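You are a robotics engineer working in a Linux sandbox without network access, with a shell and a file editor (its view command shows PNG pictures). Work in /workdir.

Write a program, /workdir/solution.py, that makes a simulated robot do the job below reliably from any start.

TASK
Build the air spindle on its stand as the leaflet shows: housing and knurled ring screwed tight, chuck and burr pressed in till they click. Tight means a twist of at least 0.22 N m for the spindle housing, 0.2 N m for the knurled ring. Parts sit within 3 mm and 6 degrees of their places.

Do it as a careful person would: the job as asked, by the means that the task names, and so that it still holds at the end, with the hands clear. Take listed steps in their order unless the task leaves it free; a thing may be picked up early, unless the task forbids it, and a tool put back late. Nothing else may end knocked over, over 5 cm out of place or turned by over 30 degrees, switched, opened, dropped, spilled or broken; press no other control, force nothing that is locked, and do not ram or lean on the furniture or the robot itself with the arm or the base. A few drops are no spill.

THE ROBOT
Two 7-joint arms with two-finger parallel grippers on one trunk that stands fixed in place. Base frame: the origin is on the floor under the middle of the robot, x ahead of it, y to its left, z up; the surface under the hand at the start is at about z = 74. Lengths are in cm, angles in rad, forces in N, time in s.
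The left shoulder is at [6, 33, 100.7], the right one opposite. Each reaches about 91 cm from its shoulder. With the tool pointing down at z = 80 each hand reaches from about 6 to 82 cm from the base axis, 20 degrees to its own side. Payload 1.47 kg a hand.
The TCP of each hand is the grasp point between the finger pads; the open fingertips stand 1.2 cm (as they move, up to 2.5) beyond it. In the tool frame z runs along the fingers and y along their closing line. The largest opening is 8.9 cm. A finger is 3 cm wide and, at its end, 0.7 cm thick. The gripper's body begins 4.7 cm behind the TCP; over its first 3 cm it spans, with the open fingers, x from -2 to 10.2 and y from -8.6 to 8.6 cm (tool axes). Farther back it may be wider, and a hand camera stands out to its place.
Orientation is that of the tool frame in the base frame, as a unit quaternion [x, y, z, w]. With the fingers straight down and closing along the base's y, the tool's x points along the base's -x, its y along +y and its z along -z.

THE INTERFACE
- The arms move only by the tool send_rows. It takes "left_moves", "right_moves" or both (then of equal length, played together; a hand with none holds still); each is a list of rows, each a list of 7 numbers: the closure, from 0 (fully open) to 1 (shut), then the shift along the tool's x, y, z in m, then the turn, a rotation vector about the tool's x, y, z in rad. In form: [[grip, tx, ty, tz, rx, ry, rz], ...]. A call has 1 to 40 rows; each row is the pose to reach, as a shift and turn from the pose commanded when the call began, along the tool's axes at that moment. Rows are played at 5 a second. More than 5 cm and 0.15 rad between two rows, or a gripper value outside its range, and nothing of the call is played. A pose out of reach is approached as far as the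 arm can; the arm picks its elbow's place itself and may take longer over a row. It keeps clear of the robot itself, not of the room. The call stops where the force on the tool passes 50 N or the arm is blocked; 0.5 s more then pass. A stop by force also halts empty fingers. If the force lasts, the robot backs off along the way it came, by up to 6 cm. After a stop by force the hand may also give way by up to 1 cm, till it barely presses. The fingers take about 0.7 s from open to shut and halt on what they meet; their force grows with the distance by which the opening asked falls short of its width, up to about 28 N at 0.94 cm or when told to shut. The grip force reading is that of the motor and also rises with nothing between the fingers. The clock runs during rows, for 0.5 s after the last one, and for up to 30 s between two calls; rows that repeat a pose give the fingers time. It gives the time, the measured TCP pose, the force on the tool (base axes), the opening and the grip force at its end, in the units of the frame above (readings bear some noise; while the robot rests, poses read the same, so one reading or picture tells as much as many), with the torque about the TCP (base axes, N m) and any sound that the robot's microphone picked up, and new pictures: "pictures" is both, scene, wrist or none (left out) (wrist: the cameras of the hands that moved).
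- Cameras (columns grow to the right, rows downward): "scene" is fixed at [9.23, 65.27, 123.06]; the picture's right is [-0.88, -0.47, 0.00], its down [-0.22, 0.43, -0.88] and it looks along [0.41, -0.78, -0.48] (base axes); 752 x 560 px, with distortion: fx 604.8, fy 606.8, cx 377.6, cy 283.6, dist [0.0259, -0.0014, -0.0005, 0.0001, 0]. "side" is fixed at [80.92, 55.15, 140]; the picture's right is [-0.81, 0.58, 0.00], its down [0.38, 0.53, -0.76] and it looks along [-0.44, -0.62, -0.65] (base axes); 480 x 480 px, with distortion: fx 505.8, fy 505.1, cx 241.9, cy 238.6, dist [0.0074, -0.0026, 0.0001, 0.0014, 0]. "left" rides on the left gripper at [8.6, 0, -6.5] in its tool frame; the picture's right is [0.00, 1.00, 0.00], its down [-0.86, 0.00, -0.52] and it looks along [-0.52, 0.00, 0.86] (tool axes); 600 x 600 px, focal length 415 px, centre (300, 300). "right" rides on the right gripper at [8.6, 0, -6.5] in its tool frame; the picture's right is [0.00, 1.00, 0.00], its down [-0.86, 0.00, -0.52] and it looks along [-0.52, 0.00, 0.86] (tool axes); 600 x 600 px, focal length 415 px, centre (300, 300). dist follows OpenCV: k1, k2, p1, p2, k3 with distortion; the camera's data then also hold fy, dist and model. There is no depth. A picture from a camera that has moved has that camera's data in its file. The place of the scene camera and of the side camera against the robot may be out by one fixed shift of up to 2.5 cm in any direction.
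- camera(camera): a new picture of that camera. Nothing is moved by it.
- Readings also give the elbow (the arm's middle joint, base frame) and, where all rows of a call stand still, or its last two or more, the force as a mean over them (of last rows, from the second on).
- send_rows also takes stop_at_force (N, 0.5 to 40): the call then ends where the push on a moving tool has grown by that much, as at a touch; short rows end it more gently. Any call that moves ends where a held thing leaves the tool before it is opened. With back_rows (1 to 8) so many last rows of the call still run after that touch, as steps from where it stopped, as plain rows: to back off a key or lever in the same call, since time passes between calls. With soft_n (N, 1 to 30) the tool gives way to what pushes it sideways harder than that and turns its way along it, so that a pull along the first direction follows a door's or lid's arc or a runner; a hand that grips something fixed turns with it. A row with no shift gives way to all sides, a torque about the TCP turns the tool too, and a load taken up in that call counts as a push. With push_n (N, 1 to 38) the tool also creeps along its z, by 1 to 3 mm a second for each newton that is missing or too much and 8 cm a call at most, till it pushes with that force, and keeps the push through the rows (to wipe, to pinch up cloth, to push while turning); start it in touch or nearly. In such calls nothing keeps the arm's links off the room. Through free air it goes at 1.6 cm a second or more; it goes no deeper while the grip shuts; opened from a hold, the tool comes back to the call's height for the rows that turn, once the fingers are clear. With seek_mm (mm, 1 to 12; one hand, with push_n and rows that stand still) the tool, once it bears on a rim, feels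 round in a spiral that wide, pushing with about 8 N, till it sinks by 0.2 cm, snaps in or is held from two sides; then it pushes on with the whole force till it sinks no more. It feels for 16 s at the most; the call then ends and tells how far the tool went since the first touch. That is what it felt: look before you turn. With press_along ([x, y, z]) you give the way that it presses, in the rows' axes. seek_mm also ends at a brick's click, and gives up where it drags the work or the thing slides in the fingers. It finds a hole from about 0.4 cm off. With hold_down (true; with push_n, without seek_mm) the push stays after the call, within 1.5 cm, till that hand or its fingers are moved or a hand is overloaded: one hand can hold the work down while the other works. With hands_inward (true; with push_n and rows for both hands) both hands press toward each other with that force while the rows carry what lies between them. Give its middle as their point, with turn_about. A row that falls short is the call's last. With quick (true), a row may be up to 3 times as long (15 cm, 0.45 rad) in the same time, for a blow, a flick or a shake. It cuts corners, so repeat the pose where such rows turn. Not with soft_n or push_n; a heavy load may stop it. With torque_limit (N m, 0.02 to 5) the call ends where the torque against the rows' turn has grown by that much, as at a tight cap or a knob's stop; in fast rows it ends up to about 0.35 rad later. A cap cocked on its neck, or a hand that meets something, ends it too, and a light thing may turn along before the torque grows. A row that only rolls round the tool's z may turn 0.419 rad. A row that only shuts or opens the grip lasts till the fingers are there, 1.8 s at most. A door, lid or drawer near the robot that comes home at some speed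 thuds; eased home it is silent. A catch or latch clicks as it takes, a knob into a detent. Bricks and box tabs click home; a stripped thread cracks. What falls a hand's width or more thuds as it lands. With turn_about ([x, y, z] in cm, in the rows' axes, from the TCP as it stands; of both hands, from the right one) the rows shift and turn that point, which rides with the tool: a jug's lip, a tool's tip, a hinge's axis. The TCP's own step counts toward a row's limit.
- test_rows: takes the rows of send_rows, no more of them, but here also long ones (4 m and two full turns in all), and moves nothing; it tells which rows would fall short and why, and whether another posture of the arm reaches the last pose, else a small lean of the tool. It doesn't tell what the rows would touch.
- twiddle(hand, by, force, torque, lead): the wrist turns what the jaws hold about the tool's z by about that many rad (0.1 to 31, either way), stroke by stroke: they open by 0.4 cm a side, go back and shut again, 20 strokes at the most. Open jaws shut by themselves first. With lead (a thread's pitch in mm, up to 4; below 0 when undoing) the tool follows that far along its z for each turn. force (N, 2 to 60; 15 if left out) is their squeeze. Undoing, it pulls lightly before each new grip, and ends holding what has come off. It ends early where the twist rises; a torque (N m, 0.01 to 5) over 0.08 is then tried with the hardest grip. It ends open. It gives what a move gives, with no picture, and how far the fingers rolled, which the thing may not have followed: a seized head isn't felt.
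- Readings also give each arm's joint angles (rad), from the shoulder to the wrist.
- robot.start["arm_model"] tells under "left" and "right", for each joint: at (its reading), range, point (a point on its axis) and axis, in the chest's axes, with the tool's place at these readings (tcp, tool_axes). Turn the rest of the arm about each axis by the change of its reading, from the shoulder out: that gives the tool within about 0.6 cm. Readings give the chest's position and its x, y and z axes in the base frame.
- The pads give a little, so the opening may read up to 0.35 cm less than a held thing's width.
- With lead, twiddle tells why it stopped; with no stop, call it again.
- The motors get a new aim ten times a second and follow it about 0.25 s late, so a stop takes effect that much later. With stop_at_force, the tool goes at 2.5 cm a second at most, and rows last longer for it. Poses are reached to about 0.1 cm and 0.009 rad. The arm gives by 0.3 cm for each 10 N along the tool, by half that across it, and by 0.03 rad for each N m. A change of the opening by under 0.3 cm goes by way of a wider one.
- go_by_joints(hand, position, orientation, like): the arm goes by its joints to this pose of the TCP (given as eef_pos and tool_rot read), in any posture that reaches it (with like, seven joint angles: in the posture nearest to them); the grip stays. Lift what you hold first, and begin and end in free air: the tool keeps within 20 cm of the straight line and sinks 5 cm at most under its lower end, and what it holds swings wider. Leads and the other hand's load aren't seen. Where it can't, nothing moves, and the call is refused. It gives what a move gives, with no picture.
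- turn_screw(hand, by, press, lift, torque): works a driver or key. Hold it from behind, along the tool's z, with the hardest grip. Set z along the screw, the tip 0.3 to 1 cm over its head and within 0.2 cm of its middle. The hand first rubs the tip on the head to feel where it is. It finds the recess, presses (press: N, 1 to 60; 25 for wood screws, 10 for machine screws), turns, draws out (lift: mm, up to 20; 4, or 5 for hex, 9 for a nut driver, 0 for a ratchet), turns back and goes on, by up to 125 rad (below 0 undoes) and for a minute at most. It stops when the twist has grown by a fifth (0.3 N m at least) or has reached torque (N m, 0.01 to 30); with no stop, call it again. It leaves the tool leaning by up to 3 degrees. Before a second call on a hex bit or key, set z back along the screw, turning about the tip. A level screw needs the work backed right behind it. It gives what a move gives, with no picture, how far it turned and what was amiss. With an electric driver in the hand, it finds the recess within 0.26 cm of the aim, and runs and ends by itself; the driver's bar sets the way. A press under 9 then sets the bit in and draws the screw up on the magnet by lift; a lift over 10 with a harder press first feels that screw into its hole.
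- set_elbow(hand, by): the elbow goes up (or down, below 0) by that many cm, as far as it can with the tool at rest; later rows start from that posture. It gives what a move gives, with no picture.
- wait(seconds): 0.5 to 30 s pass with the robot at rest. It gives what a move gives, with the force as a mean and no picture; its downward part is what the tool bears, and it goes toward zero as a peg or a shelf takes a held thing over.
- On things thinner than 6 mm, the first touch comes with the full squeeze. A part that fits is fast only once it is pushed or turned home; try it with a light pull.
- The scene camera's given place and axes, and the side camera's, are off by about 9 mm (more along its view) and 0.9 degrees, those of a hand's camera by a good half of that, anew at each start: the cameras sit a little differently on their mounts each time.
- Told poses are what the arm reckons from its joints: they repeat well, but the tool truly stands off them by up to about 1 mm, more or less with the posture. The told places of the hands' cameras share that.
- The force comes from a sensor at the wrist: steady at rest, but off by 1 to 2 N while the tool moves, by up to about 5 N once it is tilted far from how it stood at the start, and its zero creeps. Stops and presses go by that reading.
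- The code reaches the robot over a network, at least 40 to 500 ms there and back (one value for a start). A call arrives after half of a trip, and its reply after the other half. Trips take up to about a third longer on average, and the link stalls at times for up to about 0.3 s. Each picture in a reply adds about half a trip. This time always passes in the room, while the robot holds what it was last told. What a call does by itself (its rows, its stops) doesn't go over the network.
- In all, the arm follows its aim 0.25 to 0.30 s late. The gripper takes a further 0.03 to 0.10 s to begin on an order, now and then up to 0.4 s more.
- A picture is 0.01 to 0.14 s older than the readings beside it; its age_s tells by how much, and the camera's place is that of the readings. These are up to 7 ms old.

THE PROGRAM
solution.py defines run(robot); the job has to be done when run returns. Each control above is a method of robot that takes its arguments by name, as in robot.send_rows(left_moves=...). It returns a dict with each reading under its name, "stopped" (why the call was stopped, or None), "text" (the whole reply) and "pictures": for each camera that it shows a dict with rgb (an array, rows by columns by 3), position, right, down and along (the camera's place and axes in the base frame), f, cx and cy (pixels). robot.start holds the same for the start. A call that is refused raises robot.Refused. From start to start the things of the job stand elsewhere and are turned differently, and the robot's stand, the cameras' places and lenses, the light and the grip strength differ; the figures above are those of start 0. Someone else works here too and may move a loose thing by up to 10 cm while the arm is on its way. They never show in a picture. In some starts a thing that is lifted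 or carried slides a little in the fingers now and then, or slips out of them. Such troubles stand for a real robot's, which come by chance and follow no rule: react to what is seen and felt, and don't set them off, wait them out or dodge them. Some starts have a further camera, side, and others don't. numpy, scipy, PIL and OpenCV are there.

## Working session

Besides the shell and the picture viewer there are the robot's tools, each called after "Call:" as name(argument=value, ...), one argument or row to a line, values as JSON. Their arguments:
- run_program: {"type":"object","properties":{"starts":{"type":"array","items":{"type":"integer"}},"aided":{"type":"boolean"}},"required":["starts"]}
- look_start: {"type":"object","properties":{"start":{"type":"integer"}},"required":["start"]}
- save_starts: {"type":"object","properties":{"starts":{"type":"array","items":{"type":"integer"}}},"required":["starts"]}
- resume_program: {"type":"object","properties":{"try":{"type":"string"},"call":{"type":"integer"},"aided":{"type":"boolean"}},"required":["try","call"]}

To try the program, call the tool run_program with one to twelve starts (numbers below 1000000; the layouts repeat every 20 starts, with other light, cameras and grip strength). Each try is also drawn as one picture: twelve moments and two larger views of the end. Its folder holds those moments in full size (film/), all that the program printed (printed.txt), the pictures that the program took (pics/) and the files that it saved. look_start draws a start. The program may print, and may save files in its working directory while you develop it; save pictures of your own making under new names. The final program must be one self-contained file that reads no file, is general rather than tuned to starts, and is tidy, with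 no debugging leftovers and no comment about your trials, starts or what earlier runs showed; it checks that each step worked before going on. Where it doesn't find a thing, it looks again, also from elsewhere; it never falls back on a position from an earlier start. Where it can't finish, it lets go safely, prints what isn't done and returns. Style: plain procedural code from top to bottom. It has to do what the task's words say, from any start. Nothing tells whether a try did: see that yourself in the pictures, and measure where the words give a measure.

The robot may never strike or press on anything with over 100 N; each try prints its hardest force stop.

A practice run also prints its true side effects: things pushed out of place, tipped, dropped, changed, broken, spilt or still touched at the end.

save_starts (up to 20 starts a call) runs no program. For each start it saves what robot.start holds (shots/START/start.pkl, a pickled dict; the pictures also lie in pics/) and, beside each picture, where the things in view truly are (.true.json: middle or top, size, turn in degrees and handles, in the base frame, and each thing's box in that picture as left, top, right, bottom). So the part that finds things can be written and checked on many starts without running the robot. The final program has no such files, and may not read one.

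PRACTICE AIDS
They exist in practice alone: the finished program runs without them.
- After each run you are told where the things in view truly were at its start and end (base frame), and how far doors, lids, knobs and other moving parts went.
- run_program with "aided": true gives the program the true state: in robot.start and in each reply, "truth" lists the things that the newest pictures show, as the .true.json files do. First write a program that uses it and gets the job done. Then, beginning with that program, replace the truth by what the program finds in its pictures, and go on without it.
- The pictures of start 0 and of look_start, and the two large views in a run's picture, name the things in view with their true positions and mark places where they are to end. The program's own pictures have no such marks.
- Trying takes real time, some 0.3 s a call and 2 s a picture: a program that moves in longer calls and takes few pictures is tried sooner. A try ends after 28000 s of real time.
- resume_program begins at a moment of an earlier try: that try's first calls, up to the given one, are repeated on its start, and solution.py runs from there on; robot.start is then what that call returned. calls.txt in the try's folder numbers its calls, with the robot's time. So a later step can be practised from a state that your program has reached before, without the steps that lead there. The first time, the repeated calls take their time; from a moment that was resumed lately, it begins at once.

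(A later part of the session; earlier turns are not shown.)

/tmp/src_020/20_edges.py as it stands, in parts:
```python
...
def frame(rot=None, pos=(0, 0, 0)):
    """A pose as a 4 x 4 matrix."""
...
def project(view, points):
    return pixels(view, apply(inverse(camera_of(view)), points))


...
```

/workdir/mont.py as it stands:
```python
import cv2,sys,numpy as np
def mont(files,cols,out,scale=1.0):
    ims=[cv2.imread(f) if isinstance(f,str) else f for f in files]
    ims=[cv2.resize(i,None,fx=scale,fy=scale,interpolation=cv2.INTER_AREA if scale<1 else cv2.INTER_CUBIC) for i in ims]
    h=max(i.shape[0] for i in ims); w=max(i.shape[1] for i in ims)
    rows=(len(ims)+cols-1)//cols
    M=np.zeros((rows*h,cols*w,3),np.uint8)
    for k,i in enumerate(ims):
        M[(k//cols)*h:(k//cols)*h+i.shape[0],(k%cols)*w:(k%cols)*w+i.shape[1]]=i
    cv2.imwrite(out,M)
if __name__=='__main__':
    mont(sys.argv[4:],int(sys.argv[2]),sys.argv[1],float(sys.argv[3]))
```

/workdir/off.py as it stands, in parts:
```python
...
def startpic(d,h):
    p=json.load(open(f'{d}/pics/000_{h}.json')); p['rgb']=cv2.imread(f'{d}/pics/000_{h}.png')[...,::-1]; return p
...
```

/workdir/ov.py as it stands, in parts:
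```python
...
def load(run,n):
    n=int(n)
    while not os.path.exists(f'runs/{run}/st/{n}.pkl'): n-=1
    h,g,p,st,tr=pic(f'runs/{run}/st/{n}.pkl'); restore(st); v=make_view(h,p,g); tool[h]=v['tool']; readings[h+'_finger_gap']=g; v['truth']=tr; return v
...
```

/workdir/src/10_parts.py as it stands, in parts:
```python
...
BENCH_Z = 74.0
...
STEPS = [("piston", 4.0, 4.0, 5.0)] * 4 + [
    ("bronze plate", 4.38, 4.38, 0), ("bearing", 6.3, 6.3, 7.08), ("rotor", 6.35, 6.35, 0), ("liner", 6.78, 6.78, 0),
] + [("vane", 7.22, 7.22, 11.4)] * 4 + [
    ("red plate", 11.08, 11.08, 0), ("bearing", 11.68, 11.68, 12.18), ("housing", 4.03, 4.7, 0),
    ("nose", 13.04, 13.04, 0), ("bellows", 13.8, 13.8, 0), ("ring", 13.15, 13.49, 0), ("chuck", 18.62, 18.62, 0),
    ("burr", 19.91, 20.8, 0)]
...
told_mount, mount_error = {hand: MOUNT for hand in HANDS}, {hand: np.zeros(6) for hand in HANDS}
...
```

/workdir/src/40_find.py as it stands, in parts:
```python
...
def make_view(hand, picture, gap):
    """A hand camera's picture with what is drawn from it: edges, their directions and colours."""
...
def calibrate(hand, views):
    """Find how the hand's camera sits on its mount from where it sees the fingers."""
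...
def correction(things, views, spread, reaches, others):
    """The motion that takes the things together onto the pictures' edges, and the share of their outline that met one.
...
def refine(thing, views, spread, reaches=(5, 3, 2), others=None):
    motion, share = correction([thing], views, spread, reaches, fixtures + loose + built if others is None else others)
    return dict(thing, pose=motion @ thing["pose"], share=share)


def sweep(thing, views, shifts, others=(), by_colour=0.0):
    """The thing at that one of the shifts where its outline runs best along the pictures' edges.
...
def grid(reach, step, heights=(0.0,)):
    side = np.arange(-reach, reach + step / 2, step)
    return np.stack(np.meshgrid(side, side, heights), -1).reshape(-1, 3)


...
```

Call:
run_program(
  starts=[200,201,202,203,204,205,206,207,208,209,215,216],
)

```text
start 200: the program ran to its end; ended at 1160 s after 413 calls; force stops 0; side effects: none; picture: runs/021_start200/film.png
truly, at the start (base frame, cm): float piston middle [45.2, 3.5, 75.0], turned -29.0 degrees; fibre vane middle [33.5, -20.6, 76.7], turned 0.0 degrees; float piston middle [48.7, 7.4, 75.0], turned -120.0 degrees; fibre vane middle [33.5, -24.2, 76.7], turned 0.0 degrees; float piston middle [58.9, 22.2, 75.0], turned 135.0 degrees; fibre vane middle [33.5, -27.8, 76.7], turned 0.0 degrees; float piston middle [71.7, 14.4, 75.0], turned 164.0 degrees; fibre vane middle [33.5, -31.4, 76.7], turned 0.0 degrees; bronze end plate middle [46.1, -21.2, 75.4], turned -127.0 degrees; red end plate middle [27.3, 5.9, 74.5], turned 21.0 degrees; ball bearing middle [35.1, 2.1, 74.4], turned -96.0 degrees; ball bearing middle [57.5, -6.4, 74.4], turned 163.0 degrees; slotted rotor middle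 [33.2, -7.7, 75.7], turned -21.0 degrees; motor liner middle [28.3, 28.0, 76.3], turned -96.0 degrees; spindle nose middle [47.8, -34.7, 77.3], turned 33.0 degrees; rubber bellows middle [38.8, -41.3, 75.2], turned 72.0 degrees
truly, at the end (base frame, cm): float piston middle [46.8, -4.7, 79.0], turned -15.0 degrees; fibre vane middle [46.7, -6.3, 83.1], turned 170.0 degrees; float piston middle [46.8, -7.2, 79.0], turned -101.0 degrees; fibre vane middle [45.3, -7.2, 83.1], turned 78.0 degrees; float piston middle [44.3, -4.7, 79.0], turned 120.0 degrees; fibre vane middle [45.8, -4.7, 83.1], turned -98.0 degrees; float piston middle [44.2, -7.3, 79.0], turned 78.0 degrees; fibre vane middle [44.1, -5.7, 83.1], turned -8.0 degrees; bronze end plate middle [45.5, -6.0, 79.7], turned -111.0 degrees; red end plate middle [45.5, -6.0, 85.6], turned 36.0 degrees; ball bearing middle [45.5, -6.0, 80.7], turned -78.0 degrees; ball bearing middle [45.5, -6.0, 86.1], turned 178.0 degrees; slotted rotor middle [45.5, -6.0, 84.0], turned 78.0 degrees; motor liner middle [45.5, -6.0, 83.1], turned -142.0 degrees; spindle nose middle [45.5, -6.0, 90.4], turned 65.0 degrees; rubber bellows middle [45.5, -5.9, 89.0], turned 114.0 degrees
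Setback at the piston: stopped in row 10 (left hand): the held thing left the tool; the commanded pose is now the measured one
Setback at the piston: stopped in row 28 (left hand): the held thing left the tool; the commanded pose is now the measured one
The spindle is built.

start 201: the program ran to its end; ended at 1260 s after 374 calls; force stops 0; side effects: none; picture: runs/021_start201/film.png
truly, at the start (base frame, cm): float piston middle [48.1, 5.4, 76.2], turned -22.0 degrees; fibre vane middle [38.5, -5.6, 76.7], turned 0.0 degrees; float piston middle [57.2, 5.4, 75.0], turned 58.0 degrees; fibre vane middle [38.5, -9.2, 76.7], turned 0.0 degrees; float piston middle [33.6, 14.8, 76.1], turned -37.0 degrees; fibre vane middle [38.5, -12.8, 76.7], turned 0.0 degrees; float piston middle [31.5, 31.9, 75.0], turned 168.0 degrees; fibre vane middle [38.5, -16.4, 76.7], turned 0.0 degrees; bronze end plate middle [60.6, 36.7, 75.4], turned 39.0 degrees; red end plate middle [35.1, 13.9, 74.5], turned 81.0 degrees; ball bearing middle [61.3, 27.5, 74.4], turned -54.0 degrees; ball bearing middle [45.3, 25.2, 74.4], turned 66.0 degrees; slotted rotor middle [53.3, -28.1, 77.7], turned -112.0 degrees; motor liner middle [63.0, 8.4, 76.3], turned -46.0 degrees; spindle nose middle [57.9, -21.0, 77.3], turned -138.0 degrees; rubber bellows middle [46.2, -18.3, 75.2], turned -31.0 degrees
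truly, at the end (base frame, cm): float piston middle [51.8, 7.7, 79.0], turned 9.0 degrees; fibre vane middle [51.7, 9.0, 83.1], turned -5.0 degrees; float piston middle [49.2, 10.3, 79.0], turned 57.0 degrees; fibre vane middle [50.5, 7.8, 83.1], turned 88.0 degrees; float piston middle [49.2, 7.7, 79.0], turned -34.0 degrees; fibre vane middle [49.3, 9.1, 83.1], turned -6.0 degrees; float piston middle [51.8, 10.3, 79.0], turned 169.0 degrees; fibre vane middle [50.6, 10.3, 83.1], turned 85.0 degrees; bronze end plate middle [50.5, 9.0, 79.7], turned 12.0 degrees; red end plate middle [50.5, 9.0, 85.6], turned 96.0 degrees; ball bearing middle [50.5, 9.0, 86.1], turned -70.0 degrees; ball bearing middle [50.5, 9.0, 80.7], turned 46.0 degrees; slotted rotor middle [50.5, 9.1, 84.0], turned -93.0 degrees; motor liner middle [50.5, 9.0, 83.1], turned -46.0 degrees; spindle nose middle [50.5, 9.0, 90.4], turned -108.0 degrees; rubber bellows middle [50.5, 9.0, 89.0], turned -1.0 degrees
Setback at the vane: stopped in row 27 (right hand): the held thing left the tool; the commanded pose is now the measured one
The spindle is built.

start 202: the program ran to its end; ended at 1007 s after 374 calls; force stops 0; side effects: none; picture: runs/021_start202/film.png
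truly, at the start (base frame, cm): float piston middle [56.9, 42.1, 75.0], turned 152.0 degrees; fibre vane middle [43.5, -10.6, 76.7], turned 0.0 degrees; float piston middle [58.7, 0.4, 76.2], turned -91.0 degrees; fibre vane middle [43.5, -14.2, 76.7], turned 0.0 degrees; float piston middle [45.6, 13.2, 75.0], turned -176.0 degrees; fibre vane middle [43.5, -17.8, 76.7], turned 0.0 degrees; float piston middle [50.0, 21.8, 75.0], turned -18.0 degrees; fibre vane middle [43.5, -21.4, 76.7], turned 0.0 degrees; bronze end plate middle [47.4, 1.3, 75.4], turned 68.0 degrees; red end plate middle [67.9, -0.7, 74.5], turned -30.0 degrees; ball bearing middle [69.6, 40.3, 74.4], turned 57.0 degrees; ball bearing middle [50.0, 32.2, 74.4], turned 78.0 degrees; slotted rotor middle [54.6, 15.0, 75.7], turned -180.0 degrees; motor liner middle [59.8, 17.1, 76.3], turned -132.0 degrees; spindle nose middle [40.4, 6.2, 77.3], turned 9.0 degrees; rubber bellows middle [50.7, -15.8, 75.2], turned 128.0 degrees
truly, at the end (base frame, cm): float piston middle [54.2, 2.7, 79.0], turned 106.0 degrees; fibre vane middle [55.7, 5.3, 83.1], turned -94.0 degrees; float piston middle [56.8, 2.7, 79.0], turned -46.0 degrees; fibre vane middle [55.5, 2.8, 83.1], turned -95.0 degrees; float piston middle [54.2, 5.3, 79.0], turned -174.0 degrees; fibre vane middle [56.8, 3.9, 83.1], turned -6.0 degrees; float piston middle [56.8, 5.3, 79.0], turned -11.0 degrees; fibre vane middle [54.2, 4.1, 83.1], turned -4.0 degrees; bronze end plate middle [55.5, 4.0, 79.7], turned 69.0 degrees; red end plate middle [55.5, 4.1, 85.6], turned -16.0 degrees; ball bearing middle [55.6, 4.0, 86.1], turned 25.0 degrees; ball bearing middle [55.5, 4.0, 80.7], turned 46.0 degrees; slotted rotor middle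 [55.6, 4.0, 84.0], turned -93.0 degrees; motor liner middle [55.5, 4.0, 83.1], turned -146.0 degrees; spindle nose middle [55.5, 4.0, 90.4], turned 17.0 degrees; rubber bellows middle [55.5, 4.0, 89.0], turned 150.0 degrees
Setback at the ring: stopped in row 19 (right hand): the held thing left the tool; the commanded pose is now the measured one
Setback at the ring: stopped in row 7 (right hand): the held thing left the tool; the commanded pose is now the measured one
The spindle is built.

start 203: the program ran to its end; ended at 987 s after 385 calls; force stops 0; side effects: none; picture: runs/021_start203/film.png
truly, at the start (base frame, cm): float piston middle [73.8, 7.2, 75.0], turned -63.0 degrees; fibre vane middle [43.5, -20.6, 76.7], turned 0.0 degrees; float piston middle [49.2, -3.7, 74.4], turned -116.0 degrees; fibre vane middle [43.5, -24.2, 76.7], turned 0.0 degrees; float piston middle [46.3, -21.8, 75.0], turned 46.0 degrees; fibre vane middle [43.5, -27.8, 76.7], turned 0.0 degrees; float piston middle [49.2, 14.6, 75.0], turned 174.0 degrees; fibre vane middle [43.5, -31.4, 76.7], turned 0.0 degrees; bronze end plate middle [39.0, -1.4, 75.4], turned -131.0 degrees; red end plate middle [59.8, 5.2, 74.5], turned -5.0 degrees; ball bearing middle [52.4, 6.7, 74.4], turned -110.0 degrees; ball bearing middle [72.2, 15.0, 74.4], turned -86.0 degrees; slotted rotor middle [36.5, -24.5, 77.7], turned 126.0 degrees; motor liner middle [58.5, 18.8, 76.3], turned -94.0 degrees; spindle nose middle [58.6, -19.7, 77.3], turned 108.0 degrees; rubber bellows middle [43.0, -43.1, 75.2], turned 159.0 degrees
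truly, at the end (base frame, cm): float piston middle [56.8, -7.3, 79.0], turned -102.0 degrees; fibre vane middle [56.9, -6.4, 83.1], turned 163.0 degrees; float piston middle [54.2, -4.7, 79.0], turned -121.0 degrees; fibre vane middle [54.4, -5.7, 83.1], turned -17.0 degrees; float piston middle [54.2, -7.3, 79.0], turned 46.0 degrees; fibre vane middle [55.2, -7.2, 83.1], turned 73.0 degrees; float piston middle [56.7, -4.7, 79.0], turned 169.0 degrees; fibre vane middle [55.9, -4.8, 83.1], turned -109.0 degrees; bronze end plate middle [55.5, -6.0, 79.7], turned -146.0 degrees; red end plate middle [55.5, -6.0, 85.6], turned -17.0 degrees; ball bearing middle [55.6, -6.0, 80.7], turned -129.0 degrees; ball bearing middle [55.6, -6.0, 86.1], turned -114.0 degrees; slotted rotor middle [55.6, -6.0, 84.0], turned 164.0 degrees; motor liner middle [55.5, -6.0, 83.1], turned -124.0 degrees; spindle nose middle [55.5, -6.0, 90.4], turned 117.0 degrees; rubber bellows middle [55.5, -6.0, 89.0], turned -162.0 degrees
Setback at the vane: stopped in row 7 (right hand): the held thing left the tool; the commanded pose is now the measured one
Setback at the red plate: stopped in row 7 (left hand): the held thing left the tool; the commanded pose is now the measured one
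The spindle is built.

start 204: the program ran to its end; ended at 897 s after 300 calls; force stops 0; side effects: none; picture: runs/021_start204/film.png
truly, at the start (base frame, cm): float piston middle [45.4, 26.2, 75.0], turned 112.0 degrees; fibre vane middle [33.5, -20.6, 76.7], turned 0.0 degrees; float piston middle [24.5, 21.3, 75.0], turned 113.0 degrees; fibre vane middle [33.5, -24.2, 76.7], turned 0.0 degrees; float piston middle [31.2, 1.1, 75.0], turned -171.0 degrees; fibre vane middle [33.5, -27.8, 76.7], turned 0.0 degrees; float piston middle [31.2, 24.3, 75.0], turned 15.0 degrees; fibre vane middle [33.5, -31.4, 76.7], turned 0.0 degrees; bronze end plate middle [47.0, 6.8, 75.4], turned -18.0 degrees; red end plate middle [42.1, -23.4, 74.5], turned 48.0 degrees; ball bearing middle [55.1, 1.5, 74.4], turned -172.0 degrees; ball bearing middle [39.2, 18.5, 74.4], turned -168.0 degrees; slotted rotor middle [56.3, -5.2, 77.7], turned -138.0 degrees; motor liner middle [56.7, 10.9, 76.3], turned -10.0 degrees; spindle nose middle [23.9, -21.2, 77.3], turned -23.0 degrees; rubber bellows middle [51.5, -45.7, 75.2], turned 117.0 degrees
truly, at the end (base frame, cm): float piston middle [46.7, -7.3, 79.0], turned 80.0 degrees; fibre vane middle [46.9, -6.3, 83.1], turned -11.0 degrees; fibre vane middle [45.3, -7.2, 83.1], turned 79.0 degrees; float piston middle [44.2, -7.3, 79.0], turned -171.0 degrees; fibre vane middle [45.8, -4.9, 83.1], turned -101.0 degrees; fibre vane middle [44.3, -5.8, 83.1], turned -11.0 degrees; bronze end plate middle [45.5, -6.0, 79.7], turned -33.0 degrees; red end plate middle [45.5, -6.0, 85.6], turned 62.0 degrees; ball bearing middle [45.5, -6.0, 86.1], turned 170.0 degrees; ball bearing middle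 [45.6, -6.0, 80.7], turned 175.0 degrees; slotted rotor middle [45.6, -6.0, 84.0], turned -101.0 degrees; motor liner middle [45.5, -6.0, 83.1], turned -25.0 degrees; spindle nose middle [45.5, -6.0, 90.4], turned -32.0 degrees; rubber bellows middle [45.5, -6.0, 89.0], turned 154.0 degrees; spindle housing middle [45.5, -6.0, 82.9], turned -79.0 degrees; knurled ring middle [45.5, -6.0, 87.8], turned 91.0 degrees
The spindle is built.

start 205: the program ran to its end; ended at 1036 s after 399 calls; force stops 0; side effects: none; picture: runs/021_start205/film.png
truly, at the start (base frame, cm): float piston middle [42.0, 30.7, 75.0], turned -39.0 degrees; fibre vane middle [33.5, -20.6, 76.7], turned 0.0 degrees; float piston middle [24.5, -3.2, 75.0], turned -96.0 degrees; fibre vane middle [33.5, -24.2, 76.7], turned 0.0 degrees; float piston middle [54.2, -10.0, 75.0], turned 136.0 degrees; fibre vane middle [33.5, -27.8, 76.7], turned 0.0 degrees; float piston middle [35.8, 3.8, 75.0], turned -114.0 degrees; fibre vane middle [33.5, -31.4, 76.7], turned 0.0 degrees; bronze end plate middle [30.4, -8.9, 75.4], turned -174.0 degrees; red end plate middle [59.9, -18.4, 74.5], turned -73.0 degrees; ball bearing middle [51.3, 11.4, 74.4], turned -165.0 degrees; ball bearing middle [47.4, 22.0, 74.4], turned -91.0 degrees; slotted rotor middle [58.2, -3.2, 77.7], turned 136.0 degrees; motor liner middle [44.1, 8.9, 76.3], turned 28.0 degrees; spindle nose middle [60.4, -9.4, 77.3], turned 19.0 degrees; rubber bellows middle [48.2, -18.0, 75.2], turned 54.0 degrees
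truly, at the end (base frame, cm): float piston middle [46.8, -4.7, 79.0], turned -56.0 degrees; fibre vane middle [46.8, -6.2, 83.1], turned -13.0 degrees; float piston middle [46.8, -7.3, 79.0], turned -126.0 degrees; fibre vane middle [45.2, -7.2, 83.1], turned 79.0 degrees; float piston middle [44.2, -4.7, 79.0], turned -166.0 degrees; fibre vane middle [44.3, -5.7, 83.1], turned -11.0 degrees; float piston middle [44.2, -7.2, 79.0], turned -124.0 degrees; fibre vane middle [45.9, -4.6, 83.1], turned 77.0 degrees; bronze end plate middle [45.5, -6.0, 79.7], turned 171.0 degrees; red end plate middle [45.5, -6.0, 85.6], turned -43.0 degrees; ball bearing middle [45.5, -5.9, 86.1], turned -166.0 degrees; ball bearing middle [45.5, -5.9, 80.7], turned -121.0 degrees; slotted rotor middle [45.5, -5.9, 84.0], turned 166.0 degrees; motor liner middle [45.5, -6.0, 83.1], turned 13.0 degrees; spindle nose middle [45.5, -5.9, 90.4], turned 21.0 degrees; rubber bellows middle [45.5, -6.0, 89.0], turned 69.0 degrees
Setback at the vane: stopped in row 10 (right hand): the held thing left the tool; the commanded pose is now the measured one
Setback at the bearing: stopped in row 14 (left hand): the held thing left the tool; the commanded pose is now the measured one
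Setback at the ring: stopped in row 28 (right hand): the held thing left the tool; the commanded pose is now the measured one
The spindle is built.

start 206: the program ran to its end; ended at 827 s after 301 calls; force stops 0; side effects: none; picture: runs/021_start206/film.png
truly, at the start (base frame, cm): float piston middle [38.2, 1.8, 75.0], turned -162.0 degrees; fibre vane middle [38.5, -15.6, 76.7], turned 0.0 degrees; float piston middle [54.2, 17.1, 75.0], turned 164.0 degrees; fibre vane middle [38.5, -19.2, 76.7], turned 0.0 degrees; float piston middle [58.2, -7.4, 75.0], turned 142.0 degrees; fibre vane middle [38.5, -22.8, 76.7], turned 0.0 degrees; float piston middle [43.8, 6.5, 75.0], turned -161.0 degrees; fibre vane middle [38.5, -26.4, 76.7], turned 0.0 degrees; bronze end plate middle [61.2, 8.4, 75.4], turned -141.0 degrees; red end plate middle [36.5, -4.5, 74.5], turned -67.0 degrees; ball bearing middle [41.9, 33.7, 74.4], turned 49.0 degrees; ball bearing middle [28.4, 11.1, 74.4], turned -48.0 degrees; slotted rotor middle [32.9, -21.5, 77.7], turned -64.0 degrees; motor liner middle [61.9, 27.0, 76.3], turned 16.0 degrees; spindle nose middle [54.3, -30.0, 77.3], turned 152.0 degrees; rubber bellows middle [46.4, -10.6, 75.2], turned -65.0 degrees
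truly, at the end (base frame, cm): float piston middle [51.8, 0.3, 79.0], turned -126.0 degrees; fibre vane middle [51.8, -1.3, 83.1], turned 169.0 degrees; float piston middle [49.2, 0.3, 79.0], turned 148.0 degrees; fibre vane middle [50.8, 0.4, 83.1], turned -103.0 degrees; float piston middle [51.8, -2.2, 79.0], turned 156.0 degrees; fibre vane middle [50.3, -2.3, 83.1], turned 78.0 degrees; float piston middle [49.2, -2.3, 79.0], turned 147.0 degrees; fibre vane middle [49.3, -0.7, 83.1], turned -12.0 degrees; bronze end plate middle [50.5, -1.0, 79.7], turned -157.0 degrees; red end plate middle [50.5, -1.0, 85.6], turned -67.0 degrees; ball bearing middle [50.5, -1.0, 86.1], turned 3.0 degrees; ball bearing middle [50.5, -1.0, 80.7], turned -45.0 degrees; slotted rotor middle [50.5, -1.0, 84.0], turned -101.0 degrees; motor liner middle [50.5, -1.0, 83.1], turned -30.0 degrees; spindle nose middle [50.5, -0.9, 90.4], turned -170.0 degrees; rubber bellows middle [50.5, -1.0, 89.0], turned -62.0 degrees
The spindle is built.

start 207: the program ran to its end; ended at 808 s after 300 calls; force stops 0; side effects: none; picture: runs/021_start207/film.png
truly, at the start (base frame, cm): float piston middle [56.4, 3.1, 75.0], turned -166.0 degrees; fibre vane middle [38.5, -20.6, 76.7], turned 0.0 degrees; float piston middle [57.8, 11.0, 75.0], turned -130.0 degrees; fibre vane middle [38.5, -24.2, 76.7], turned 0.0 degrees; float piston middle [60.7, 18.2, 75.0], turned -131.0 degrees; fibre vane middle [38.5, -27.8, 76.7], turned 0.0 degrees; float piston middle [31.5, -7.3, 75.0], turned -51.0 degrees; fibre vane middle [38.5, -31.4, 76.7], turned 0.0 degrees; bronze end plate middle [39.7, -3.4, 75.4], turned -5.0 degrees; red end plate middle [65.8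, -24.5, 74.5], turned -90.0 degrees; ball bearing middle [37.8, -12.7, 74.4], turned -95.0 degrees; ball bearing middle [58.1, 29.6, 74.4], turned -47.0 degrees; slotted rotor middle [43.3, -26.4, 77.7], turned -99.0 degrees; motor liner middle [32.7, 29.1, 76.3], turned -154.0 degrees; spindle nose middle [51.8, 4.3, 77.3], turned 107.0 degrees; rubber bellows middle [32.2, -23.3, 75.2], turned -107.0 degrees
truly, at the end (base frame, cm): float piston middle [49.2, -4.7, 79.0], turned -135.0 degrees; fibre vane middle [51.7, -6.1, 83.1], turned 173.0 degrees; float piston middle [51.8, -4.7, 79.0], turned -130.0 degrees; fibre vane middle [50.4, -7.2, 83.1], turned 84.0 degrees; float piston middle [49.2, -7.3, 79.0], turned -162.0 degrees; fibre vane middle [49.1, -5.7, 83.1], turned -11.0 degrees; float piston middle [51.8, -7.3, 79.0], turned -98.0 degrees; fibre vane middle [50.8, -4.6, 83.1], turned -101.0 degrees; bronze end plate middle [50.5, -6.0, 79.7], turned -20.0 degrees; red end plate middle [50.5, -6.0, 85.6], turned -75.0 degrees; ball bearing middle [50.5, -6.0, 80.7], turned -94.0 degrees; ball bearing middle [50.6, -6.0, 86.1], turned -95.0 degrees; slotted rotor middle [50.6, -5.9, 84.0], turned -99.0 degrees; motor liner middle [50.5, -6.0, 83.1], turned 177.0 degrees; spindle nose middle [50.5, -5.9, 90.4], turned 89.0 degrees; rubber bellows middle [50.5, -5.9, 89.0], turned -109.0 degrees
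The spindle is built.

start 208: the program ran to its end; ended at 845 s after 311 calls; force stops 0; side effects: none; picture: runs/021_start208/film.png
truly, at the start (base frame, cm): float piston middle [52.2, 31.2, 75.0], turned -24.0 degrees; fibre vane middle [43.5, -20.6, 76.7], turned 0.0 degrees; float piston middle [40.2, -9.2, 75.0], turned 98.0 degrees; fibre vane middle [43.5, -24.2, 76.7], turned 0.0 degrees; float piston middle [53.3, -2.6, 76.2], turned 125.0 degrees; fibre vane middle [43.5, -27.8, 76.7], turned 0.0 degrees; float piston middle [37.5, 0.0, 75.0], turned -58.0 degrees; fibre vane middle [43.5, -31.4, 76.7], turned 0.0 degrees; bronze end plate middle [66.5, -2.8, 75.4], turned -4.0 degrees; red end plate middle [44.0, -2.7, 74.5], turned -125.0 degrees; ball bearing middle [57.7, 7.7, 74.4], turned 116.0 degrees; ball bearing middle [55.6, 26.3, 74.4], turned 102.0 degrees; slotted rotor middle [62.4, -12.5, 77.7], turned -95.0 degrees; motor liner middle [38.5, 15.1, 76.3], turned 101.0 degrees; spindle nose middle [58.4, -47.0, 77.3], turned -126.0 degrees; rubber bellows middle [47.3, -42.0, 75.2], turned 7.0 degrees
truly, at the end (base frame, cm): float piston middle [54.2, -4.7, 79.0], turned -55.0 degrees; fibre vane middle [56.7, -6.4, 83.1], turned 160.0 degrees; float piston middle [56.8, -7.3, 79.0], turned 67.0 degrees; fibre vane middle [55.2, -7.1, 83.1], turned 71.0 degrees; fibre vane middle [56.0, -4.8, 83.1], turned -110.0 degrees; float piston middle [56.8, -4.7, 79.0], turned -28.0 degrees; fibre vane middle [54.5, -5.6, 83.1], turned -19.0 degrees; bronze end plate middle [55.5, -6.0, 79.7], turned -6.0 degrees; red end plate middle [55.5, -5.9, 85.6], turned -141.0 degrees; ball bearing middle [55.5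, -6.0, 86.1], turned 102.0 degrees; ball bearing middle [55.5, -5.9, 80.7], turned 76.0 degrees; slotted rotor middle [55.5, -5.9, 84.0], turned -109.0 degrees; motor liner middle [55.5, -5.9, 83.1], turned 86.0 degrees; spindle nose middle [55.5, -6.0, 90.4], turned -82.0 degrees; rubber bellows middle [55.5, -6.0, 89.0], turned 51.0 degrees; spindle housing middle [55.5, -6.0, 82.9], turned 65.0 degrees
The spindle is built.

start 209: the program ran to its end; ended at 842 s after 299 calls; force stops 0; side effects: none; picture: runs/021_start209/film.png
truly, at the start (base frame, cm): float piston middle [59.5, -6.0, 75.0], turned -171.0 degrees; fibre vane middle [38.5, -15.6, 76.7], turned 0.0 degrees; float piston middle [63.2, 20.7, 75.0], turned 3.0 degrees; fibre vane middle [38.5, -19.2, 76.7], turned 0.0 degrees; float piston middle [38.2, 7.9, 75.0], turned 146.0 degrees; fibre vane middle [38.5, -22.8, 76.7], turned 0.0 degrees; float piston middle [33.1, 22.8, 75.8], turned -85.0 degrees; fibre vane middle [38.5, -26.4, 76.7], turned 0.0 degrees; bronze end plate middle [48.2, 10.1, 75.4], turned -134.0 degrees; red end plate middle [30.8, 6.4, 74.5], turned -7.0 degrees; ball bearing middle [32.6, 23.2, 74.4], turned 78.0 degrees; ball bearing middle [52.9, 21.7, 74.4], turned 56.0 degrees; slotted rotor middle [51.0, -30.6, 77.7], turned -58.0 degrees; motor liner middle [49.6, 38.0, 76.3], turned -5.0 degrees; spindle nose middle [48.3, -16.4, 77.3], turned 71.0 degrees; rubber bellows middle [46.4, -41.3, 75.2], turned -96.0 degrees
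truly, at the end (base frame, cm): float piston middle [49.2, 0.3, 79.0], turned 174.0 degrees; fibre vane middle [51.7, -1.2, 83.1], turned 171.0 degrees; float piston middle [49.2, -2.3, 79.0], turned -32.0 degrees; fibre vane middle [50.7, 0.1, 83.1], turned -98.0 degrees; float piston middle [51.8, -2.2, 79.0], turned 146.0 degrees; fibre vane middle [50.4, -2.5, 83.1], turned 83.0 degrees; float piston middle [51.8, 0.3, 79.0], turned -78.0 degrees; fibre vane middle [49.4, -0.9, 83.1], turned -6.0 degrees; bronze end plate middle [50.5, -1.0, 79.7], turned -148.0 degrees; red end plate middle [50.5, -1.0, 85.6], turned 7.0 degrees; ball bearing middle [50.6, -1.0, 80.7], turned 66.0 degrees; ball bearing middle [50.6, -1.0, 86.1], turned 16.0 degrees; slotted rotor middle [50.6, -1.0, 84.0], turned -7.0 degrees; motor liner middle [50.5, -1.0, 83.1], turned -34.0 degrees; spindle nose middle [50.5, -1.0, 90.4], turned 91.0 degrees; rubber bellows middle [50.5, -0.9, 89.0], turned -46.0 degrees
The spindle is built.

start 215: the program ran to its end; ended at 976 s after 371 calls; force stops 0; side effects: none; picture: runs/021_start215/film.png
truly, at the start (base frame, cm): float piston middle [57.6, 24.2, 75.0], turned -131.0 degrees; fibre vane middle [53.5, -20.6, 76.7], turned 0.0 degrees; float piston middle [60.0, -16.1, 75.0], turned 56.0 degrees; fibre vane middle [53.5, -24.2, 76.7], turned 0.0 degrees; float piston middle [76.1, 7.9, 75.0], turned -27.0 degrees; fibre vane middle [53.5, -27.8, 76.7], turned 0.0 degrees; float piston middle [79.8, 5.9, 75.0], turned 18.0 degrees; fibre vane middle [53.5, -31.4, 76.7], turned 0.0 degrees; bronze end plate middle [77.0, -5.1, 75.4], turned -168.0 degrees; red end plate middle [51.9, -41.2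, 74.5], turned -165.0 degrees; ball bearing middle [61.1, 5.1, 74.4], turned -46.0 degrees; ball bearing middle [74.0, 13.3, 74.4], turned -92.0 degrees; slotted rotor middle [62.3, -22.0, 77.7], turned 131.0 degrees; motor liner middle [51.6, 1.9, 76.3], turned 150.0 degrees; spindle nose middle [81.3, -30.3, 77.3], turned 33.0 degrees; rubber bellows middle [72.7, -33.7, 75.2], turned 151.0 degrees
truly, at the end (base frame, cm): float piston middle [64.3, -4.7, 79.0], turned -118.0 degrees; fibre vane middle [66.7, -6.4, 83.1], turned 161.0 degrees; float piston middle [66.8, -7.3, 79.0], turned 39.0 degrees; fibre vane middle [65.1, -7.2, 83.1], turned 71.0 degrees; float piston middle [64.2, -7.2, 79.0], turned -56.0 degrees; fibre vane middle [66.0, -4.8, 83.1], turned -110.0 degrees; float piston middle [66.8, -4.7, 79.0], turned -11.0 degrees; fibre vane middle [64.5, -5.6, 83.1], turned -17.0 degrees; bronze end plate middle [65.5, -6.0, 79.7], turned -167.0 degrees; red end plate middle [65.5, -6.0, 85.6], turned -119.0 degrees; ball bearing middle [65.5, -6.0, 80.7], turned -45.0 degrees; ball bearing middle [65.5, -6.0, 86.1], turned -123.0 degrees; slotted rotor middle [65.6, -6.0, 84.0], turned 161.0 degrees; motor liner middle [65.5, -5.9, 83.1], turned 150.0 degrees; spindle nose middle [65.5, -6.0, 90.4], turned 61.0 degrees; rubber bellows middle [65.5, -6.0, 89.0], turned 177.0 degrees
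The spindle is built.

start 216: the program ran to its end; ended at 926 s after 323 calls; force stops 0; side effects: none; picture: runs/021_start216/film.png
truly, at the start (base frame, cm): float piston middle [53.4, 34.2, 75.0], turned 123.0 degrees; fibre vane middle [48.5, -15.6, 76.7], turned 0.0 degrees; float piston middle [82.9, 20.9, 75.0], turned -52.0 degrees; fibre vane middle [48.5, -19.2, 76.7], turned 0.0 degrees; float piston middle [57.6, -9.8, 75.0], turned -9.0 degrees; fibre vane middle [48.5, -22.8, 76.7], turned 0.0 degrees; float piston middle [54.4, 7.1, 75.0], turned 41.0 degrees; fibre vane middle [48.5, -26.4, 76.7], turned 0.0 degrees; bronze end plate middle [44.8, 1.6, 75.4], turned -49.0 degrees; red end plate middle [59.7, -18.1, 74.5], turned 157.0 degrees; ball bearing middle [70.5, 25.2, 74.4], turned -22.0 degrees; ball bearing middle [68.5, 32.8, 74.4], turned -62.0 degrees; slotted rotor middle [70.7, -32.7, 77.7], turned 164.0 degrees; motor liner middle [58.8, 13.2, 76.3], turned 12.0 degrees; spindle nose middle [50.3, -34.7, 77.3], turned 174.0 degrees; rubber bellows middle [54.9, -26.6, 75.2], turned -110.0 degrees
truly, at the end (base frame, cm): float piston middle [61.8, 0.3, 79.0], turned 105.0 degrees; fibre vane middle [61.7, -1.2, 83.1], turned 170.0 degrees; float piston middle [59.2, 0.3, 79.0], turned -100.0 degrees; fibre vane middle [60.8, 0.2, 83.1], turned -99.0 degrees; float piston middle [61.8, -2.2, 79.0], turned -7.0 degrees; fibre vane middle [60.4, -2.1, 83.1], turned 80.0 degrees; float piston middle [59.2, -2.3, 79.0], turned 11.0 degrees; fibre vane middle [59.3, -0.8, 83.1], turned -8.0 degrees; bronze end plate middle [60.5, -1.0, 79.7], turned -48.0 degrees; red end plate middle [60.5,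 -0.9, 85.6], turned 157.0 degrees; ball bearing middle [60.5, -1.0, 86.1], turned -49.0 degrees; ball bearing middle [60.5, -1.0, 80.7], turned -92.0 degrees; slotted rotor middle [60.5, -1.0, 84.0], turned 170.0 degrees; motor liner middle [60.5, -1.0, 83.1], turned -1.0 degrees; spindle nose middle [60.5, -1.0, 90.4], turned -157.0 degrees; rubber bellows middle [60.5, -1.0, 89.0], turned -81.0 degrees
The spindle is built.
```

```bash
cd /workdir; ls runs/021_start200 runs/021_start200/film | head -40; tail -22 runs/021_start200/calls.txt | cut -c1-260
```

```text
runs/021_start200:
calls.txt
film
film.png
pics
printed.txt
solution.py

runs/021_start200/film:
00_0s.png
01_69s.png
02_96s.png
03_139s.png
04_177s.png
05_256s.png
06_330s.png
07_462s.png
08_584s.png
09_838s.png
10_984s.png
11_1160s.png
392 1112.1 s send_rows
393 1114.0 s send_rows
394 1115.4 s send_rows
395 1117.1 s send_rows
396 1117.4 s camera
397 1120.9 s send_rows
398 1121.2 s camera
399 1123.1 s send_rows
400 1123.5 s camera
401 1126.0 s send_rows
402 1127.3 s send_rows
403 1127.7 s camera
404 1135.3 s send_rows
405 1135.7 s camera
406 1140.4 s send_rows
407 1147.1 s send_rows
408 1149.6 s send_rows
409 1151.6 s send_rows
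410 1153.0 s send_rows
411 1154.9 s send_rows
412 1155.3 s camera
413 1159.3 s send_rows
```

View /workdir/runs/021_start202/film.png

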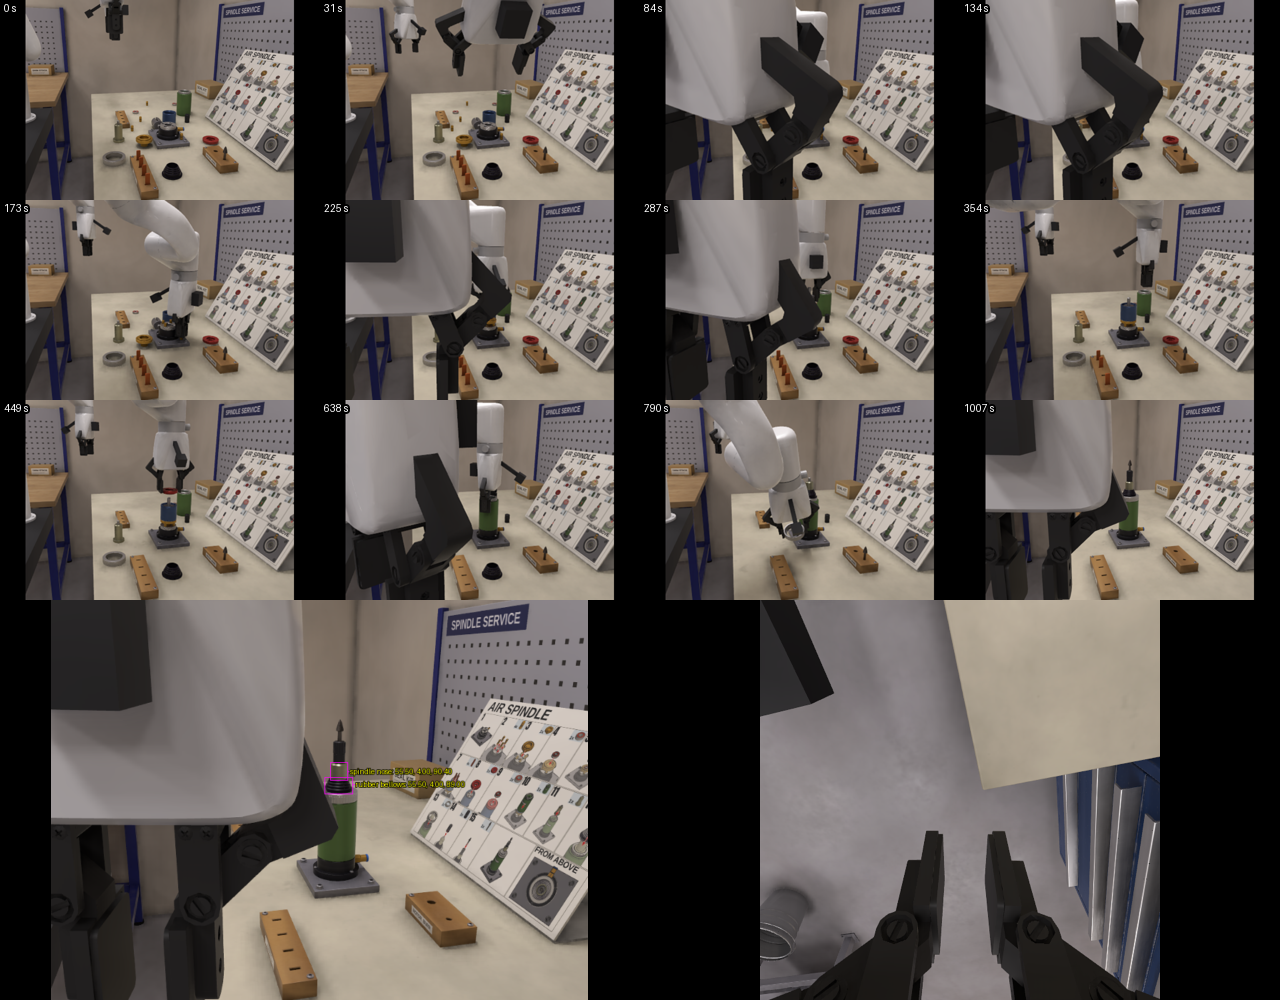

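```bash
cd /workdir && ls runs/021_start200/pics | tail -4; cat runs/021_start200/pics/$(ls runs/021_start200/pics | grep json | tail -1) | head -c 600; echo; cat > fin.py <<'EOF'
# measure the top parts in the last hand picture of unaided runs
from off import *
import off
off.dbg=lambda *a:None
ST={}
for ls,xy in (((0,4,5,12,14,19),(45.5,-6)),((1,),(50.5,9)),((2,),(55.5,4)),((3,8,11),(55.5,-6)),((6,9),(50.5,-1)),((7,18),(50.5,-6)),((10,),(45.5,4)),((13,17),(45.5,-1)),((15,),(65.5,-6)),((16,),(60.5,-1))):
    for l in ls: ST[l]=xy
ims=[]
for d in sorted(glob.glob('runs/'+sys.argv[1]+'_*')):
    f=sorted(glob.glob(d+'/pics/*.png'),key=lambda f:int(f.split('/')[-1].split('_')[0]))[-1]; h=f[:-4].split('_')[-1]
    p=json.load(open(f[:-4]+'.json')); p['rgb']=cv2.imread(f)[...,::-1]
    mount_error[h]=np.zeros(6); calibrate(h,[make_view(h,startpic(d,h),8.88)])
    v=make_view(h,p,1.85); xy=ST[int(d.split('start')[1])%20]
    T=[dict(kind=k,pose=frame(pos=(*xy,BENCH_Z+z))) for k,z,_,_ in STEPS[-6:]]
    F=[dict(kind='base',pose=frame(pos=(*xy,BENCH_Z)))]
    m,_=correction(T[:4],[v],(.4,.4,0,0,0,0),(6,4,2,2),F+T)
    T=[dict(t,pose=m@t['pose']) for t in T]; out=[]
    for t in T[3:]:
        o=[x for x in F+T if x is not t]
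        s=refine(sweep(t,[v],grid(.05,.05,np.arange(-.3,1.5,.05)),o),[v],(.03,.03,.2,0,0,0),(3,2,2),o)
        out.append('%s dz %+.2f (%.2f)'%(t['kind'],s['pose'][2,3]-t['pose'][2,3],s['share']))
    print(d[5:],open(d+'/printed.txt').read().count('Setback'),out)
    c=project(v,np.array([*xy,93.0])); ims.append(cv2.resize(cv2.getRectSubPix(cv2.imread(f),(260,390),tuple(map(float,c))),(200,300),interpolation=cv2.INTER_AREA))
while len(ims)%6: ims.append(0*ims[0])
cv2.imwrite('v/a.png',np.vstack([np.hstack(ims[i:i+6]) for i in range(0,len(ims),6)]))
EOF
rm -f v/a.png; python3 fin.py 021
```

```text
456_right.json
456_right.png
463_right.json
463_right.png
{"position": [49.94, -13.59, 109.3], "right": [-0.8653, -0.5012, -0.0025], "down": [-0.4295, 0.739, 0.5191], "along": [-0.2584, 0.4503, -0.8547], "f": 415.3, "cx": 300.0, "cy": 300.0, "age_s": 0.09}
021_start200 2 ['ring dz +0.08 (0.70)', 'chuck dz -0.02 (0.76)', 'burr dz +0.01 (0.75)']
021_start201 1 ['ring dz -0.02 (0.71)', 'chuck dz -0.13 (0.58)', 'burr dz +0.00 (0.68)']
021_start202 2 ['ring dz -0.08 (0.69)', 'chuck dz +0.01 (0.55)', 'burr dz -0.01 (0.69)']
021_start203 2 ['ring dz -0.02 (0.74)', 'chuck dz -0.05 (0.65)', 'burr dz -0.04 (0.75)']
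021_start204 0 ['ring dz +0.01 (0.76)', 'chuck dz -0.02 (0.69)', 'burr dz +0.01 (0.69)']
021_start205 3 ['ring dz +0.04 (0.76)', 'chuck dz -0.07 (0.61)', 'burr dz +0.13 (0.72)']
021_start206 0 ['ring dz -0.02 (0.75)', 'chuck dz -0.16 (0.67)', 'burr dz -0.03 (0.75)']
021_start207 0 ['ring dz +0.02 (0.74)', 'chuck dz -0.16 (0.61)', 'burr dz +0.01 (0.60)']
021_start208 0 ['ring dz +0.04 (0.77)', 'chuck dz -0.09 (0.69)', 'burr dz +0.02 (0.72)']
021_start209 0 ['ring dz +0.10 (0.82)', 'chuck dz -0.15 (0.74)', 'burr dz -0.04 (0.77)']
021_start215 0 ['ring dz -0.00 (0.84)', 'chuck dz -0.01 (0.78)', 'burr dz -0.04 (0.74)']
021_start216 0 ['ring dz -0.01 (0.75)', 'chuck dz +0.00 (0.78)', 'burr dz -0.07 (0.80)']
```

View /workdir/v/a.png

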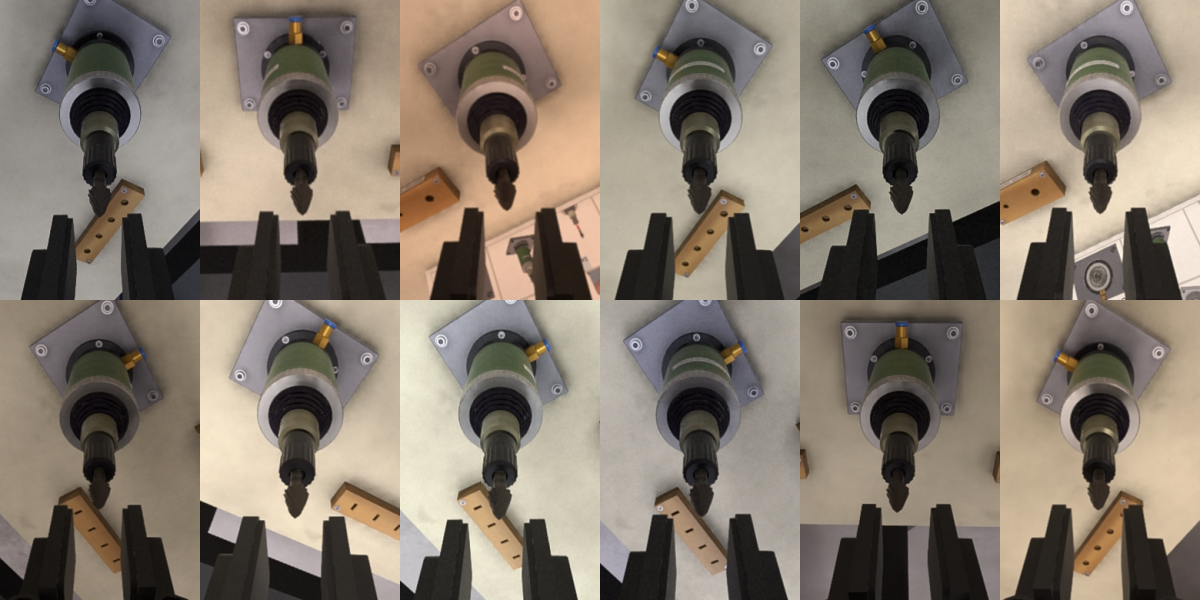

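```bash
cd /workdir && cp solution.py /tmp/solution_021.py && cp -r src /tmp/src_021
```

```text
(no output)
```

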